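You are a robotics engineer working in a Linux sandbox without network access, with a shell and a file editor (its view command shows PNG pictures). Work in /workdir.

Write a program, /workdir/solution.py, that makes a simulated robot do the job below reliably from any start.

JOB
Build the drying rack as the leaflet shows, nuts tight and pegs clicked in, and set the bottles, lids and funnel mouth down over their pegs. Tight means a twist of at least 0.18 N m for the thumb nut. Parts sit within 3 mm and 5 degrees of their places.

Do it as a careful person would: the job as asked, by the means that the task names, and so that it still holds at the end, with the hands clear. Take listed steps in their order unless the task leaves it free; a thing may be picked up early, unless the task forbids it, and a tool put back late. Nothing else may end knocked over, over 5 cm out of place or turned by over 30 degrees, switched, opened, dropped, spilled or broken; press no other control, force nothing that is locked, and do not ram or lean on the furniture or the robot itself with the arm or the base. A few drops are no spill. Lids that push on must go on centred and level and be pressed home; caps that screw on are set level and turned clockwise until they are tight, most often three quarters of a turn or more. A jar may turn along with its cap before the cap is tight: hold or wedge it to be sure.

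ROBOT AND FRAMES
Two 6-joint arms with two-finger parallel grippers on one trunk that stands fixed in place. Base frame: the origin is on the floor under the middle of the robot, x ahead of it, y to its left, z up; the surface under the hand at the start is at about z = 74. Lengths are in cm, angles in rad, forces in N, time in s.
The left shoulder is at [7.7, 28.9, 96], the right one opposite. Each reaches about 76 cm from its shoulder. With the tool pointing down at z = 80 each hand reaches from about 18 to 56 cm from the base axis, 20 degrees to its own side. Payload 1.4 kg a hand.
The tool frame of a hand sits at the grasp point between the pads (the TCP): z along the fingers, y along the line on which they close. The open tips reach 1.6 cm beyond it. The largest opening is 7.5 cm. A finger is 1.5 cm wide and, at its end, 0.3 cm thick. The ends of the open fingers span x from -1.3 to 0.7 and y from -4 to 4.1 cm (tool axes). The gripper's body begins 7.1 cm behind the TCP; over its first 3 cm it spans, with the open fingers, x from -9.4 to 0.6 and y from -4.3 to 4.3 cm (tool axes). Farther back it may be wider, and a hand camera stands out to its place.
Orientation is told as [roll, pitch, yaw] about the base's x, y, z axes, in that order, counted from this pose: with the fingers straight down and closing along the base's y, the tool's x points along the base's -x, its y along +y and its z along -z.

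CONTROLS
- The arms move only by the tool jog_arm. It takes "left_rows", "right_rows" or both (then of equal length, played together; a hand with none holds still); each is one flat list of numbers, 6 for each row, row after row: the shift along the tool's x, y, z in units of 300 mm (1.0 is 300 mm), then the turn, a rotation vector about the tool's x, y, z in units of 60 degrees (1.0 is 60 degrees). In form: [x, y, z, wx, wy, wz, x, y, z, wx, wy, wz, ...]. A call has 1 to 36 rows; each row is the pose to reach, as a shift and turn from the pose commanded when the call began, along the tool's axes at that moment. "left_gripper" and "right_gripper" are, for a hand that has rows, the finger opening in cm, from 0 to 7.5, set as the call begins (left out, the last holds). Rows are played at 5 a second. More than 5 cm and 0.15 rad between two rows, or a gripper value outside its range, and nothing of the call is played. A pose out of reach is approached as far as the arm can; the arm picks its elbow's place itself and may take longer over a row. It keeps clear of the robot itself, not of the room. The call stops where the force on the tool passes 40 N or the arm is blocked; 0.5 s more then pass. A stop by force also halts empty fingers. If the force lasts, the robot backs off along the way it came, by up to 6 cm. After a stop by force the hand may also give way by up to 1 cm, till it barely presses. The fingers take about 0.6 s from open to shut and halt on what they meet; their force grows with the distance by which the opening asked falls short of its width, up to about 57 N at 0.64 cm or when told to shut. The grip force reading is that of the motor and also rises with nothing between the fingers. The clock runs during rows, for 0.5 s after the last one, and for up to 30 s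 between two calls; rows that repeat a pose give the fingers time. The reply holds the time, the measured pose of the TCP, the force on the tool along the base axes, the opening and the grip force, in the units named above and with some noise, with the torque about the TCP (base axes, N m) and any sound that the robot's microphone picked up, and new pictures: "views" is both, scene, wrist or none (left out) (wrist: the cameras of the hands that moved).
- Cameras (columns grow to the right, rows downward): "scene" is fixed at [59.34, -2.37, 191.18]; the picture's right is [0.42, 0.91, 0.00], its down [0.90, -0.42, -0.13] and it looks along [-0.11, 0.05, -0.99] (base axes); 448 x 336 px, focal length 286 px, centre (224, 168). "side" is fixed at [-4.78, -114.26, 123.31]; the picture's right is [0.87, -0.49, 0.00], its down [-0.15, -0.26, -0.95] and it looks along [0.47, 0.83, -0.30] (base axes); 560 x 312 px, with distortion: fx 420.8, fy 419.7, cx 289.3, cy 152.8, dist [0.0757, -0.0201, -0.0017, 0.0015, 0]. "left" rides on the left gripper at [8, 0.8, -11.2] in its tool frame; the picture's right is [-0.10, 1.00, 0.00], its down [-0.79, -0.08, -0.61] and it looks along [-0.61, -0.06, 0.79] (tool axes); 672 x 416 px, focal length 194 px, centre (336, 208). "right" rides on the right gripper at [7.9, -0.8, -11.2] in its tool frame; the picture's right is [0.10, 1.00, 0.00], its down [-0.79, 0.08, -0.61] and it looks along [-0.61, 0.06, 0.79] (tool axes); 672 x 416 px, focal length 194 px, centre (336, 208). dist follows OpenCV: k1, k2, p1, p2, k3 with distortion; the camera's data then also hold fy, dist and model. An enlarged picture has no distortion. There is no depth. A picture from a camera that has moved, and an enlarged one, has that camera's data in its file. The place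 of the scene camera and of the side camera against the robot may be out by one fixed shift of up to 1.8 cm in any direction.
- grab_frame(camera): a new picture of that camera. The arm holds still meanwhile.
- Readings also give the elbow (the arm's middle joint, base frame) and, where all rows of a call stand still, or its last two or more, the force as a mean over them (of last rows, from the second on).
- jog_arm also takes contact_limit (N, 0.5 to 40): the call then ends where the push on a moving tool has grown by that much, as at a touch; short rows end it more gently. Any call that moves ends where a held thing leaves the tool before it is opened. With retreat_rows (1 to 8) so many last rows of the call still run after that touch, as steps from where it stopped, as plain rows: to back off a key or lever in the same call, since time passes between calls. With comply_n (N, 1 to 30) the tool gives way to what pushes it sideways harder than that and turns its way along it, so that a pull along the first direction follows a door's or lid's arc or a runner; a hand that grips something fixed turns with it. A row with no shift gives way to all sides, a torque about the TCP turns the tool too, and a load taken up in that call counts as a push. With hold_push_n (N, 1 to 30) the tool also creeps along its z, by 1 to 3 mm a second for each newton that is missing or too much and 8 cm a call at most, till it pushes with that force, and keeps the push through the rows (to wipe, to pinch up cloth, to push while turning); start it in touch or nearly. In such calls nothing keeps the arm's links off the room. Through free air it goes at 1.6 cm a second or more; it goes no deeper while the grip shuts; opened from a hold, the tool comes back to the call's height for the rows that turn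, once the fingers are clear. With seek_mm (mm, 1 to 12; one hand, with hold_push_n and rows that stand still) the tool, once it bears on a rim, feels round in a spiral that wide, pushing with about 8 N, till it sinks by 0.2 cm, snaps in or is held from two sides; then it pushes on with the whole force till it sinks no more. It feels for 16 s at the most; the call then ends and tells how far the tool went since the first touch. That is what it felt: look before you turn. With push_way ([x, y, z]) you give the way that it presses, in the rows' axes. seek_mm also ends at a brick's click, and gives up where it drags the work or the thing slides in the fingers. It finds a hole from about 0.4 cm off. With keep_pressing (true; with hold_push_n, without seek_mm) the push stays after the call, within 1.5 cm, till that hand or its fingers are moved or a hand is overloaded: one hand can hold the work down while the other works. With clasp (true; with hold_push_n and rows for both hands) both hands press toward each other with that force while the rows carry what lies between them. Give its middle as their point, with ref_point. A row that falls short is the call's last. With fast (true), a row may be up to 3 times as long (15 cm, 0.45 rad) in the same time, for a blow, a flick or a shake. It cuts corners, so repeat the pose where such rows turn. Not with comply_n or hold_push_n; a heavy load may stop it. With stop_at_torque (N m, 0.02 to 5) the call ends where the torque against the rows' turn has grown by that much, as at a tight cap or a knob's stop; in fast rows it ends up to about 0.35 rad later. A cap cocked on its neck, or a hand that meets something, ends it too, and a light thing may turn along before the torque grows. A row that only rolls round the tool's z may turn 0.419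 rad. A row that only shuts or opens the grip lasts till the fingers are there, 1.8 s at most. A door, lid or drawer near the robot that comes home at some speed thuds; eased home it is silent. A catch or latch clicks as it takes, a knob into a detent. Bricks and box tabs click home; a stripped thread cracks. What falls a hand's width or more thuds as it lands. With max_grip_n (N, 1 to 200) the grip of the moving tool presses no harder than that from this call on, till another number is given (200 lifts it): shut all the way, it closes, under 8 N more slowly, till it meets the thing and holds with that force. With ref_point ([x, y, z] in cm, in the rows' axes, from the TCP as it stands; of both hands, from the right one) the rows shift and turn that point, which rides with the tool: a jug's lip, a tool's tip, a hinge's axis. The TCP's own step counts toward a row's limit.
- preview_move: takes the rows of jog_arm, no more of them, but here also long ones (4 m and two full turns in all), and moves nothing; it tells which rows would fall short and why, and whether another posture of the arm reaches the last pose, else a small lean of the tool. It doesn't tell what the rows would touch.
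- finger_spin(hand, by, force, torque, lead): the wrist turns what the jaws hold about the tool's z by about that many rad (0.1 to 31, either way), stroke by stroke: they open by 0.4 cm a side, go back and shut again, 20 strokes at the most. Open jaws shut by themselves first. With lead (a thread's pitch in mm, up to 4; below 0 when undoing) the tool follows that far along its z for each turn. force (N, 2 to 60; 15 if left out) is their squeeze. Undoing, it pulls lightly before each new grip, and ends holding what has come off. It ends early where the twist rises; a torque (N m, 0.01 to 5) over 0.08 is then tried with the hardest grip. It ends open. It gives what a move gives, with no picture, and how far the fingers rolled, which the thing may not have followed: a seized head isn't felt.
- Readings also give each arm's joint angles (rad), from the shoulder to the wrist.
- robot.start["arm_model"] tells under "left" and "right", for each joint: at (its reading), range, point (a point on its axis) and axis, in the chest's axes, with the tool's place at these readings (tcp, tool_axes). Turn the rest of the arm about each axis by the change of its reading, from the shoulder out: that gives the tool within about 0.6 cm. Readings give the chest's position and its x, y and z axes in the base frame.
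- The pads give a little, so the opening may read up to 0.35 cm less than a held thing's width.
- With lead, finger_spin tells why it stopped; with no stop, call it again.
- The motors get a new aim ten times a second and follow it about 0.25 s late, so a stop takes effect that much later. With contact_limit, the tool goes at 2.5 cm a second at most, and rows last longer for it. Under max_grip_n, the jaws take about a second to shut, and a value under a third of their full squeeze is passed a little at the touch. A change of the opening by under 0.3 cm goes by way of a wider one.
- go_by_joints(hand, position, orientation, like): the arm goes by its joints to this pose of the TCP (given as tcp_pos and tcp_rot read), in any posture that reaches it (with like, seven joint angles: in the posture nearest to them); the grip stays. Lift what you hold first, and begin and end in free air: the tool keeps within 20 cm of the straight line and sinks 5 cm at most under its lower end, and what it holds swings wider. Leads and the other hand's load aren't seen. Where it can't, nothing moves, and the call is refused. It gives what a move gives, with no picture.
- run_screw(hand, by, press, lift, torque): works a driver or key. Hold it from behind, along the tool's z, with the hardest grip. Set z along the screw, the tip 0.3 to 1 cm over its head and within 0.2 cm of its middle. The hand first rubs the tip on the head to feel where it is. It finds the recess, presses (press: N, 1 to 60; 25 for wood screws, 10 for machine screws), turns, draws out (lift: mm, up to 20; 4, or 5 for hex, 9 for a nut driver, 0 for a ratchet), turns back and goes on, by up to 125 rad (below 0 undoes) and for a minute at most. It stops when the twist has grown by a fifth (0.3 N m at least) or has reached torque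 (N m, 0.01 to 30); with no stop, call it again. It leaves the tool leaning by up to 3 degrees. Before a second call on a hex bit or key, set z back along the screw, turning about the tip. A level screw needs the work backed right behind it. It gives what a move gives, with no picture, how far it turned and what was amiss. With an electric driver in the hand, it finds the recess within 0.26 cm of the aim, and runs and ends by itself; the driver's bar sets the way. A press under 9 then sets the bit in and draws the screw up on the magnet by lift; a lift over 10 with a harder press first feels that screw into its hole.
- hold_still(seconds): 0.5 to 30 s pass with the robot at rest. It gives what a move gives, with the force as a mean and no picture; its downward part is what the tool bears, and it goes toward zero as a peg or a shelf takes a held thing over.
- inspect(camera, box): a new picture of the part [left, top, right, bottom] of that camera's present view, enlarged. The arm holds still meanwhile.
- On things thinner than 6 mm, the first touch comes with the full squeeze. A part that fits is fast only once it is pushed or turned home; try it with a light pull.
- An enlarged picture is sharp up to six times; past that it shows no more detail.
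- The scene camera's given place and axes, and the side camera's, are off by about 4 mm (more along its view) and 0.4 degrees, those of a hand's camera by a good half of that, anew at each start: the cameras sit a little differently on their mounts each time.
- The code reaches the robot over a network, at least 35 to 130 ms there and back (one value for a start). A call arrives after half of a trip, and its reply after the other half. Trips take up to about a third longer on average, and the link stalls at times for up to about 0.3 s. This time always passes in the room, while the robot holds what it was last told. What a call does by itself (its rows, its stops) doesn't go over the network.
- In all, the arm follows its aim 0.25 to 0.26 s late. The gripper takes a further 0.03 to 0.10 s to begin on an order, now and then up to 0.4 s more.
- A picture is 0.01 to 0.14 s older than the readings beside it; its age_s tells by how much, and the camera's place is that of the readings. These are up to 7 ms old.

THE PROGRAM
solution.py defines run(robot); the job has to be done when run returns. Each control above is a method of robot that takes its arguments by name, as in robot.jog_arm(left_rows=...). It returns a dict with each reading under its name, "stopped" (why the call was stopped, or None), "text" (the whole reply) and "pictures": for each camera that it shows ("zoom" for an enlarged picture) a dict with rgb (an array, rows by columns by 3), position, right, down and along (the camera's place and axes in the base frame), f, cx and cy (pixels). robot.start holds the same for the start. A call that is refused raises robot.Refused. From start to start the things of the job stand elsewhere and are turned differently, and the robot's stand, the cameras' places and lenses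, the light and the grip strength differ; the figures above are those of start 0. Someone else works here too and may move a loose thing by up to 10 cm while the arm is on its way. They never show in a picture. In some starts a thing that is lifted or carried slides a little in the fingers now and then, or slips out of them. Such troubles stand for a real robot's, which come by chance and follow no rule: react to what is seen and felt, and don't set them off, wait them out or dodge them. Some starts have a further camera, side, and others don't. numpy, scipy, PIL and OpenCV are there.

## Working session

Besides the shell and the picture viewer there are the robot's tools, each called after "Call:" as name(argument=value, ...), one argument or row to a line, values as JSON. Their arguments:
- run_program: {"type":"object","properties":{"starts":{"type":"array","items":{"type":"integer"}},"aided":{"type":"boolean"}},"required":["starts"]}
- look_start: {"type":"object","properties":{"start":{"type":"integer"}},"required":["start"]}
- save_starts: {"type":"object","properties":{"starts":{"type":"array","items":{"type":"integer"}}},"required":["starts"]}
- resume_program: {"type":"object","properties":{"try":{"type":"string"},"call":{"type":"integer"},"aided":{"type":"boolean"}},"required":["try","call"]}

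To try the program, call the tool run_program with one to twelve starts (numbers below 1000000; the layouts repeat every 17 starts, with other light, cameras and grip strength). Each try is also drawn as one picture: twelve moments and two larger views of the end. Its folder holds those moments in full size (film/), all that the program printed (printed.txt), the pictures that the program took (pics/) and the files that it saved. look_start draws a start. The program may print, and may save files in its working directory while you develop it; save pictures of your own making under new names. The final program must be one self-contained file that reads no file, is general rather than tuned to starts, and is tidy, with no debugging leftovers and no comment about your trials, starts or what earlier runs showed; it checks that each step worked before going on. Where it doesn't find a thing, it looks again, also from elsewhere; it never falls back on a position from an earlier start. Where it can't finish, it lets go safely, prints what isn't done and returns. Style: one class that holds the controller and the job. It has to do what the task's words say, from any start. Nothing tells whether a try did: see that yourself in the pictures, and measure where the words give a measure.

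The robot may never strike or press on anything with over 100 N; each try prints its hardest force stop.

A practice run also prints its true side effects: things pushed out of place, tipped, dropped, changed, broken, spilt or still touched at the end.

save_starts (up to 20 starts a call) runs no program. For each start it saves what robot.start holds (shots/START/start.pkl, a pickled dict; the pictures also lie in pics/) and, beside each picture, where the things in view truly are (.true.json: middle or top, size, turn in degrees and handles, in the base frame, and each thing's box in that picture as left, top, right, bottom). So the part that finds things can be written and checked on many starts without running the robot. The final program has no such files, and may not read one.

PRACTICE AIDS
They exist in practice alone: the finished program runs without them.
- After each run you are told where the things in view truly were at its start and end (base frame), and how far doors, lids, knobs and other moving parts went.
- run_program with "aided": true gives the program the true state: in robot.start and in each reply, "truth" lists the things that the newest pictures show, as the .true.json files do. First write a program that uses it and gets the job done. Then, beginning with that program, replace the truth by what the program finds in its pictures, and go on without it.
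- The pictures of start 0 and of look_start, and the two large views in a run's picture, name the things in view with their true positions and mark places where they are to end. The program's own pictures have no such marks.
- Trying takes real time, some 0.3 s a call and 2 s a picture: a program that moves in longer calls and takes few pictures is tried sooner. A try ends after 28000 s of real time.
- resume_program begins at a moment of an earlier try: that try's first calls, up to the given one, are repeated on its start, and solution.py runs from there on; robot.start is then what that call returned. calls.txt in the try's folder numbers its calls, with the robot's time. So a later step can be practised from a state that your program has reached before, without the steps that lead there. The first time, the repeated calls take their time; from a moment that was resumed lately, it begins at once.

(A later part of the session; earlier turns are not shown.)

```bash
cd /workdir; cat src/60_plan.py src/70_hand.py src/80_job.py src/99_run.py dev/dbg.py dev/t_a.py dev/build.sh dev/off.py
```

```text
    # ------------------------------------------------------------------ planning

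    def relief(self, but=None):
        """The height of everything known on the grid, widened by several margins."""
        heights = np.full(GRID.shape[:2], TABLE, np.float32)
        for piece, pose in self.obstacles(but):
            corners = (carry(pose, piece.corners)[:, :2] - GRID[0, 0]) / CELL
            (a, b), (c, d) = np.maximum(corners.min(0), 0).astype(int), np.maximum(corners.max(0) + 2, 1).astype(int)
            normals = piece.planes[:, :3] @ pose[:3, :3].T
            slants = np.where(np.abs(normals[:, 2]) < 1e-6, 1e-6, normals[:, 2])
            levels = (normals @ pose[:3, 3] - piece.planes[:, 3] + 0.02 - GRID[a:c, b:d] @ normals[:, :2].T) / slants
            top, bottom = np.where(slants > 0, levels, 999).min(-1), np.where(slants < 0, levels, 0).max(-1)
            heights[a:c, b:d] = np.maximum(heights[a:c, b:d], np.where(top > bottom, top - 0.02, 0))
        return {margin: cv2.dilate(heights, cv2.getStructuringElement(cv2.MORPH_ELLIPSE, (2 * round(margin / CELL) + 1,) * 2))
                for margin in (0, 0.25, 0.5, 1.0, 2.0)}

    @staticmethod
    def headroom(poses, points, relief, margins):
        """How far the points of each pose keep above the relief, for each margin."""
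        spots = carry(poses, points)
        rows, columns = (np.clip((spots[..., k] - GRID[0, 0, k]) / CELL + 0.5, 0, GRID.shape[k] - 1).astype(int) for k in (0, 1))
        return [(spots[..., 2] - relief[margin][rows, columns]).min(-1) for margin in margins]

    @staticmethod
    def both_fingers(points, gap):
        return np.vstack([(points + [0, gap / 2, 0]) * [1, side, 1] for side in (1, -1)])

    def grasps(self, kind):
        """The tool's poses in a part's frame from which it can be pinched, their widths and their drawbacks."""
        if kind not in self.grasp_sets:
            tools, widths, costs = [], [], []
            pieces = [(piece, np.eye(4)) for piece in SHAPES[kind].pieces]
            for low, high, radius in BANDS[kind]:
                heights = np.linspace(low + 0.35, high - 0.25, 2 + int((high - low) / 1.3))
                for height, depth, tilt in itertools.product(heights, (0.1, 0.65, 1.05), np.arange(-75, 76, 7.5) * DEG):
                    rotation = turn([0, -tilt, 0]) @ FINGERS_DOWN
                    tool = frame(height * UP - rotation @ [-0.05, 0, depth] + (TAB if kind == "deck" else 0), rotation)
                    line = (np.linspace(low - height, high - height, 60)[:, None] * rotation[2] + [-0.05, 0, depth])
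                    on_pad = (line[:, 0] < 0.6) & (line[:, 2] < 1.6) & (line[:, 2] > -1) & (line[:, 0] > line[:, 2] * 0.5 - 1.4)
                    fingers = carry(tool, self.both_fingers(np.vstack([TIP_POINTS, ROOT_POINTS]), 2 * radius + 0.2))
                    if self.clearance(fingers, pieces).min() > 0 and self.clearance(carry(tool, BODY_POINTS), pieces).min() > 0.8:
                        contact = on_pad.mean() * (high - low)
                        tools.append(tool), widths.append(2 * radius)
                        costs.append(1.5 * max(0, 1.4 - contact) + 0.6 * (tilt - 0.3) ** 2 + 0.3 * depth
                                     + 0.12 * abs(height - BULGES.get(kind, 1.0)))
            self.grasp_sets[kind] = Record(tools=np.array(tools), widths=np.array(widths), costs=np.array(costs))
        return self.grasp_sets[kind]

    def strain(self, arm, tools, widths, relief, play):
        """How awkward and how tight each pose is for the hand, open by play beyond these widths."""
        costs = np.full(len(tools), np.inf)
        picked = np.flatnonzero((np.abs(tools[:, 2, 1]) < 0.3) & (tools[:, 2, 2] < -0.2))
        picked = picked[self.inverse(arm.name, tools[picked])[1] > -0.12]
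        if not len(picked):
            return costs
        joints, room = self.joints_for(arm, tools[picked])
        room = np.minimum(room, self.joints_for(arm, raised(tools[picked], 5))[1] + 0.02)
        costs[picked] = np.where(room > 0.04, 4 * np.maximum(0.25 - room, 0) + 0.15 * joints[:, 5] ** 2 + 0.4 * joints[:, 4] ** 2
                                 + 1.5 * np.abs(tools[picked, 2, 1]), np.inf)
        for width in np.unique(widths):
            picked = np.flatnonzero(np.isfinite(costs) & (widths == width))
            tips = np.vstack([self.both_fingers(TIP_POINTS, width + extra) for extra in (0, play)])
            least, near, far = self.headroom(tools[picked], tips, relief, (0.25, 0.5, 1.0))
            costs[picked] += np.where(least > 0.1, 3 * np.maximum(0.4 - least, 0) + 0.7 * (near < 0.05) + 0.4 * (far < 0.05), np.inf)
            picked = picked[np.isfinite(costs[picked])]
            least, = self.headroom(tools[picked], self.both_fingers(ROOT_POINTS, width + play), relief, (0.5,))
            near, far = self.headroom(tools[picked], BODY_POINTS, relief, (1.0, 2.0))
            costs[picked] += np.where((least > 0.3) & (near > 0.5), 0.6 * (far < 1.2), np.inf)
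        return costs

    def stances(self, arm, kind, pose, relief, play, grasps=None, count=24):
        """For each grasp, the best pose of the tool on a part that lies at pose, and its strain."""
        grasps = grasps or self.grasps(kind)
        if kind != "deck":
            pose = along(pose[:3, 3], pose[:3, 2])
        spins = frame(rotation=turn(np.arange(1 if kind == "deck" else count)[:, None] * 2 * np.pi / count * UP))
        tools = pose @ spins @ grasps.tools[:, None]
        costs = self.strain(arm, tools.reshape(-1, 4, 4), np.repeat(grasps.widths, len(spins)), relief, play).reshape(tools.shape[:2])
        return Record(arm=arm, costs=costs.min(1), tools=tools[np.arange(len(tools)), costs.argmin(1)], play=play, pose=pose)

    def resting_places(self, thing, relief):
        """Free places where a part may be put down on its way."""
        form, places = SHAPES[thing.kind], []
        for x, y in itertools.product((-13, -19, 12), (0, -12, 12, 26, -26)):
            spot = self.pan.pose[:3, 3] + [x, y, 0]
            floor = -self.headroom(frame(spot * [1, 1, 0]), np.zeros((1, 3)), relief, (0,))[0]
            if "peg" in thing.kind:
                poses = [along(spot * [1, 1, 0] + (floor + form.radius) * UP - BULGES[thing.kind] * axis, axis) for axis in circle(8)]
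            else:
                poses = [level(spot[0], spot[1], floor)]
            places += [pose for pose in poses if floor < TABLE + 0.7
                       and self.headroom(pose, form.corners * [1, 1, 1], relief, (2.0,))[0] > -0.05]
        return places

    def plan(self, thing, goal):
        """The next move of a part toward its goal: the stance to take it with, and where to put it."""
        relief, grasps = self.relief(thing), self.grasps(thing.kind)
        starts = [self.stances(arm, thing.kind, thing.pose, relief, play) for arm in self.arms.values() for play in (2.2, 1.0)]
        ends = [self.stances(arm, thing.kind, goal, relief, 1.0) for arm in self.arms.values()]

        def best(firsts, seconds):
            pairs = [(first, first.costs + second.costs + grasps.costs + (first.play < 2) * 1.0)
                     for first in firsts for second in seconds if first.arm is second.arm]
            first, costs = min(pairs, key=lambda pair: pair[1].min())
            index = costs.argmin()
            return Record(cost=costs[index], arm=first.arm, tool=first.tools[index], width=grasps.widths[index], play=first.play,
                          place=seconds[0].pose, grasp=grasps.tools[index])

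        move = best(starts, ends)
        move.direct = True
        if move.cost > 4.5 and thing.kind != "deck":
            for place in self.resting_places(thing, relief):
                stops = [self.stances(arm, thing.kind, place, relief, 2.2) for arm in self.arms.values()]
                detour, onward = best(starts, stops), best(stops, ends)
                detour.cost, detour.direct, detour.onward = detour.cost + onward.cost + 1.0, False, onward
                move = min(move, detour, key=lambda choice: choice.cost)
        return move

    # ------------------------------------------------------------------ taking and putting

    def carried_points(self, arm):
        """Points on a hand and on what it holds, in the tool's frame."""
        points = [BODY_POINTS, self.both_fingers(np.vstack([TIP_POINTS[::3], ROOT_POINTS]), max(arm.gap, 4))]
        if arm.held is not None:
            points += [carry(arm.held.grip, skin(piece, 2.0)) for piece in SHAPES[arm.held.kind].pieces]
        return np.vstack(points)

    def travel(self, arm, goal, grip=None):
        """Goes up, across over everything and down to a pose of the tool."""
        relief, points = self.relief(arm.held), self.carried_points(arm)
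        start, ways = self.tool(arm), []
        lifts = np.arange(0, 25, 1.5)
        rises, falls = ([joints[:max(1, np.argmin(np.r_[room, -1] > 0.02))]][0] for joints, room
                        in (self.joints_for(arm, frame(lifts[:, None] * UP) @ pose) for pose in (start, goal)))
        for lift, fold in itertools.product((0, 2, 4, 6, 9, 12, 16), (0.0, 0.5, 1.0)):
            top = max(start[2, 3], goal[2, 3]) if lift else -np.inf
            up, down = (joints[:1 + int(np.clip((top - pose[2, 3]) / 1.5 + lift - 1.5, 0, 99))] for joints, pose in ((rises, start), (falls, goal)))
            shares = np.linspace(0, 1, 17)[1:-1, None]
            across = up[-1] + shares * (down[-1] - up[-1])
            across[:, 1:4] += fold * np.sin(np.pi * shares) * (PARKED - across)[:, 1:4]
            spare = self.headroom(self.tool(arm, across), points, relief, (2.0,))[0].min()
            ways.append((min(spare, 2.0), -len(ways), np.vstack([up[1:], across, down[::-1]])))
            if spare >= 2.0:
                break
        spare, _, path = max(ways, key=lambda way: way[:2])
        self.log("travel", arm.name, len(ways), round(spare, 1))
        if not self.follow(arm, path, grip=grip):
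            self.log("travel stopped", self.reply["text"][:300])
            return False
        return True

    def park(self, arm):
        joints = PARKED * [SIDE[arm.name], 1, 1, 1, 1, 1]
        if np.abs(arm.joints - joints).max() > 0.1:
            self.travel(arm, self.tool(arm, joints))

    def close_up(self, arm, thing, margin, more=()):
        """An enlarged picture of a thing, with a margin round it and more points in it."""
        points = np.vstack([carry(thing.pose, SHAPES[thing.kind].corners[::5])] + list(more))
        return self.look(arm, (points[:, None] + margin * np.vstack([np.eye(3), -np.eye(3)])).reshape(-1, 3))

    def examine(self, arm, thing, shift):
        """Measures a resting part from close by. Tells whether it is where it was thought to be."""
        view = self.close_up(arm, thing, 1.0 + 2 * shift)
        if thing.kind == "deck":
            fit = self.locate(thing, thing.pose, spread(shift, 0.005, 0.15, 0.02), [view], 5)
        else:
            fit = self.locate(thing, thing.pose, spread(shift, 0.07, 0.2), [view], 5)
            if fit.pose[2, 2] > np.cos(7 * DEG):
                middle = carry(fit.pose, BULGES[thing.kind] * UP)
                floor = self.floor_under(thing, middle)
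                guess = level(middle[0], middle[1], floor if abs(floor - fit.pose[2, 3]) < 0.45 else fit.pose[2, 3], yaw_of(fit.pose))
                upright = self.locate(thing, guess, spread(0.2, 0.004, 0.1), [view], 4)
                fit = upright if upright.score > fit.score - 0.05 else fit
        self.show(view, thing, fit, "examine")
        if self.merit(fit) < CLOSE[thing.kind]:
            return False
        thing.pose = fit.pose
        return True

    def floor_under(self, thing, point):
        return point[2] - self.headroom(frame(point), np.zeros((1, 3)), self.relief(thing), (0,))[0]

    def gauge(self, arm, view=None):
        """Measures how a part sits in the fingers. Tells whether it is there."""
        thing, tool = arm.held, self.tool(arm)
        thing.pose = tool @ thing.grip
        view = view or self.close_up(arm, thing, 1.2)
        axes = np.kron(np.eye(2), tool[:3, :3])
        for slip in (1, 4):
            doubt = np.diag(np.square([0.12 * slip, 0.08, 0.12 * slip, 0.02, 0.035 * slip, 0.02]))
            fit = self.locate(thing, thing.pose, swung(axes @ doubt @ axes.T, tool, thing.pose), [view], 5)
            self.show(view, thing, fit, "gauge")
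            if self.merit(fit) > CLOSE[thing.kind]:
                thing.pose, thing.grip = fit.pose, invert(tool) @ fit.pose
                return True
        return False

    def height_over(self, thing, tool):
        """How far the hand must rise from this pose for its fingertips to be above a thing."""
        top = carry(thing.pose, SHAPES[thing.kind].corners)[:, 2].max()
        return max(3.5, top + 1.5 - carry(tool, TIP_POINTS)[:, 2].min())

    def pick(self, thing, move):
        """Takes a part up. Tells whether the hand then holds it."""
        arm, before = move.arm, thing.pose
        self.park(next(other for other in self.arms.values() if other is not arm))

        def tool():
            return thing.pose @ self.aligned(thing, before) @ invert(before) @ move.tool

        self.travel(arm, raised(move.tool, self.height_over(thing, move.tool)), move.width + move.play)
        if not self.examine(arm, thing, 0.35):
            return False
        self.slide(arm, raised(tool(), self.height_over(thing, tool()) - 1.0))
        self.slide(arm, raised(tool(), 0.4))
        if not self.examine(arm, thing, 0.12):
            self.slide(arm, raised(tool(), self.height_over(thing, tool())))
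            return False
        self.slide(arm, tool())
        self.settle(arm, tool(), 0.12, 2)
        self.log("at grasp", difference(tool(), self.tool(arm)) * [1, 1, 1, 57, 57, 57])
        self.fingers(arm, move.width + 0.1)
        thing.grip = invert(self.tool(arm)) @ thing.pose
        self.fingers(arm, 0.0)
        arm.held = thing
        self.log("shut", arm.gap, move.width, self.reply[arm.name + "_grip_force"])
        self.slide(arm, raised(self.tool(arm), 4.0), 5.0)
        return abs(arm.gap - move.width) < 0.55 and self.gauge(arm)

    @staticmethod
    def aligned(thing, other):
        """The spin about a round part's axis that brings its frame nearest to another."""
        if thing.kind == "deck":
            return np.eye(4)
        between = thing.pose[:3, :3].T @ other[:3, :3]
        return level(0, 0, 0, np.arctan2(between[1, 0] - between[0, 1], between[0, 0] + between[1, 1]))

    def release(self, arm, play=1.0):
        """Opens the fingers and goes straight up till they are clear of the part."""
        thing, tool = arm.held, self.tool(arm)
        thing.pose = tool @ thing.grip
        self.fingers(arm, arm.gap + 0.3 + play)
        arm.held = None
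        self.slide(arm, raised(tool, self.height_over(thing, tool)), 6.0)

    def holding(self, arm, pose):
        """The tool's pose that puts the held part at pose."""
        return pose @ invert(arm.held.grip)

    # ------------------------------------------------------------------ the job

    def mount_deck(self):
        deck = self.deck = next(thing for thing in self.things if thing.kind == "deck")
        seat = raised(self.pan.pose, DECK_HEIGHT)
        if seat[0, 1] < 0:
            seat = seat @ level(0, 0, 0, np.pi)
        move = self.plan(deck, seat)
        arm = move.arm
        if not self.pick(deck, move):
            raise Failed("pick")
        self.travel(arm, self.holding(arm, raised(seat, 5.0)))
        for height in (3.6, 2.9, 2.75, 2.7, 2.7):
            self.slide(arm, self.holding(arm, raised(seat, height)), 5.0)
            self.gauge(arm)
            view = self.look(None, carry(deck.pose, SHAPES["deck"].corners))
            fit = self.locate(deck, deck.pose, spread(0.3, 0.002, 0.05, 0.02), [view], 5)
            self.show(view, deck, fit, "scene")
            deck.grip = invert(self.tool(arm)) @ fit.pose
            miss = difference(raised(seat, height), fit.pose)
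            self.log("deck miss", miss * [1, 1, 1, 57, 57, 57])
            if height < 2.8 and np.linalg.norm(miss[:2]) + 14.2 * abs(miss[5]) < 0.09:
                break
        for height in (2.0, 1.0, 0.0, -0.3):
            self.slide(arm, self.holding(arm, raised(seat, height)), 3.0, learn=False)
            self.log("deck down", height, difference(self.tool(arm) @ deck.grip, seat) * [1, 1, 1, 57, 57, 57], arm.force, self.heard[-100:])
        self.release(arm)
        view = self.look(arm)
        fit = self.locate(deck, seat, spread(0.3, 0.02, 0.5), [view], 5)
        self.show(view, deck, fit, "seated")
        deck.pose, deck.state = seat, "placed"


def run(robot):
    DryingRack(robot).work()


import sys,pickle,time,traceback,os
np.set_printoptions(precision=2,suppress=True,linewidth=200)
class Counting:
    def __init__(s,r): s.r=r;s.n=0;s.start=r.start;s.Refused=r.Refused
    def __getattr__(s,k):
        f=getattr(s.r,k)
        def g(**a):
            s.n+=1;return f(**a)
        return g
class Dev(DryingRack):
    shown=0
    def log(s,*w):
        print(f"[{s.reply.get('time_s',0):.0f}s c{time.process_time():.0f} #{s.robot.n}]",*[round(float(x),3) if isinstance(x,(float,np.floating)) else x for x in w],file=s.out,flush=True)
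    def show(s,view,thing,fit,tag):
        s.shown+=1;old=thing.pose
        s.log(f'  ({s.shown})',tag,thing.kind,'score',round(fit.score,2),fit.points,'moved',difference(fit.pose,old)*[1,1,1,57,57,57] if old is not None else '')
        im=view.rgb.copy();P=s.outline(SHAPES[thing.kind],fit.pose,view)[0];P=P[~s.covered(view,P,thing)]
        for u in s.project(view,P)[0]: cv2.circle(im,tuple(np.rint((u-.5)*16).astype(int)),14,(255,0,255),-1,cv2.LINE_AA,4)
        cv2.putText(im,f'{s.shown} {tag} {fit.score:.2f}',(4,18),0,.6,(255,255,0),2)
        os.makedirs('dbg',exist_ok=True);cv2.imwrite(f'dbg/{s.shown:03d}.jpg',im[...,::-1])
        d=lambda x:{k:v for k,v in vars(x).items() if k not in('arm','rgb','hands')}
        pickle.dump(dict(view=d(view),rgb=cv2.imencode('.png',view.rgb)[1],hands=[p for _,p in view.hands],arm=view.arm and view.arm.name,kind=thing.kind,tag=tag,guess=old,pose=fit.pose,score=fit.score,things=[(t.kind,t.pose) for t in s.things if t is not thing]),open(f'dbg/{s.shown:03d}.pkl','wb'))
    def save(s,name):
        views=s.__dict__.pop('views',None)
        if views:
            for v in views: v.rgb=cv2.imencode('.png',v.rgb)[1]
            pickle.dump((s.arms,s.scene_error,s.things,views),open('survey.pkl','wb'))
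        pickle.dump({k:v for k,v in vars(s).items() if k not in('robot','out','reply','grasp_sets')},open(f'state_{name}.pkl','wb'));s.log('SAVED',name,'call',s.robot.n)
def start(robot,state=None):
    robot=Counting(robot)
    if state:
        s=Dev.__new__(Dev);s.__dict__.update(pickle.load(open(state,'rb')));s.robot=robot;s.grasp_sets={};s.reply=robot.start
    else: s=Dev(robot)
    s.out=open('out.txt','w');return s
def run(robot):
    s=None
    try: s=begin(robot);steps(s)
    except Exception: traceback.print_exc(file=s.out if s else sys.stdout)
    if s: s.log('END');s.out.close()
def begin(robot): return start(robot)
def steps(s):
    s.survey();s.save('survey')
    for t in s.things: s.log(t.kind,t.pose[:3,3],t.pose[:3,2])
    s.mount_deck();s.save('deck')
#!/bin/bash
# usage: build.sh [tail.py]  -> /workdir/solution.py ; always writes dev/sol.py (no tail)
cd /workdir; cat src/[0-9]*.py > dev/sol.py
if [ -n "$1" ]; then if [ "$1" = final ]; then cp dev/sol.py solution.py; else cat dev/sol.py "$@" > solution.py; fi; fi
python3 -m py_compile dev/sol.py
# offline helpers
import sys,importlib,pickle,time
sys.path.insert(0,'/workdir/dev')
import numpy as np,cv2
from sol import *
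import sol,data
np.set_printoptions(precision=2,suppress=True,linewidth=200)
KIND={'drip pan':'pan','peg deck':'deck','wide-mouth bottle':'bottle','deep lid':'lid','small funnel':'funnel','thumb nut':'nut','long peg':'long peg','short peg':'short peg'}
class Fake:
    Refused=Exception
    def __init__(s,start): s.start=pickle.load(open(f'/workdir/shots/{start%17}/start.pkl','rb'))
def rack(start,run='008'):
    s=DryingRack(Fake(start));truth,d=data.load(start,run);views=[]
    for tag,cam,p,j in d:
        a=s.arms.get(cam)
        if a: a.joints,a.play,a.gap=j
        v=s.keep(p,a);v.tag=tag;v.cam=cam;views.append(v)
    return s,truth,views
def tpose(t):
    k=KIND[t['name']];c=np.array(t['centre'],float)
    if k=='pan': return level(c[0],c[1],74,t['yaw']*DEG)
    if k=='deck': return level(c[0],c[1],c[2]-.4,t['yaw']*DEG)
    if k=='bottle': return along(c+[4.4,0,0],[-1,0,0])
    return level(c[0],c[1],c[2]-SHAPES[k].length/2)
def sig(*a): return np.diag(np.square(np.array(a,float))+1e-8)
def draw(s,view,items,scale=1,crop=None):
    im=view.rgb.copy()
    if scale!=1: im=cv2.resize(im,None,fx=scale,fy=scale,interpolation=cv2.INTER_CUBIC)
    allp=[]
    for th,pose in items:
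        P=s.outline(SHAPES[th.kind],pose,view)[0];P=P[~s.covered(view,P,th)]
        for u in s.project(view,P)[0]:
            allp.append(u*scale);cv2.circle(im,tuple(np.rint((u*scale-.5)*16).astype(int)),12,(255,0,255),-1,cv2.LINE_AA,4)
    if crop and allp:
        c=(np.min(allp,0)+np.max(allp,0))/2;h=max(np.ptp(allp,axis=0).max()/2*1.25,20)
        im=cv2.resize(cv2.getRectSubPix(im,(int(2*h),int(2*h)),tuple(c)),(crop,crop),interpolation=cv2.INTER_AREA)
    return im
def stations(V): return [V[:9]]+[V[i:i+3] for i in range(9,len(V),3)]
def calib(s,V,log=False):
    St=stations(V)
    for k in LANDMARK_HEIGHTS:
        t=s.find_landmark(k,St[0])
        if t: s.things.append(t)
        elif log: print('not found',k)
    for sh,sp in ((1,2.5*DEG),(.3,.4*DEG)):
        S=[]
        for st in St: S+=s.sight_landmarks(st,*((sh,sp) if st[0].arm else (.3,.003)))
        m=s.calibrate(S)
        for v in V: v.eye=s.eye(v)
    return S,m
def cal(st):
    s,truth,V=rack(st);s.scene_error,A,s.things=pickle.load(open(f'/workdir/dev/cal/{st}.pkl','rb'))
    for a,x in zip(s.arms.values(),A): a.offsets,a.base,a.mount=x
    for v in V: v.eye=s.eye(v)
    T={t['name']:t for t in truth};s.fix=s.things[0].pose@invert(tpose(T['drip pan']))
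    return s,truth,V
ALL=(0,1,2,3,5,6,8,10,12,13,15,16)
```

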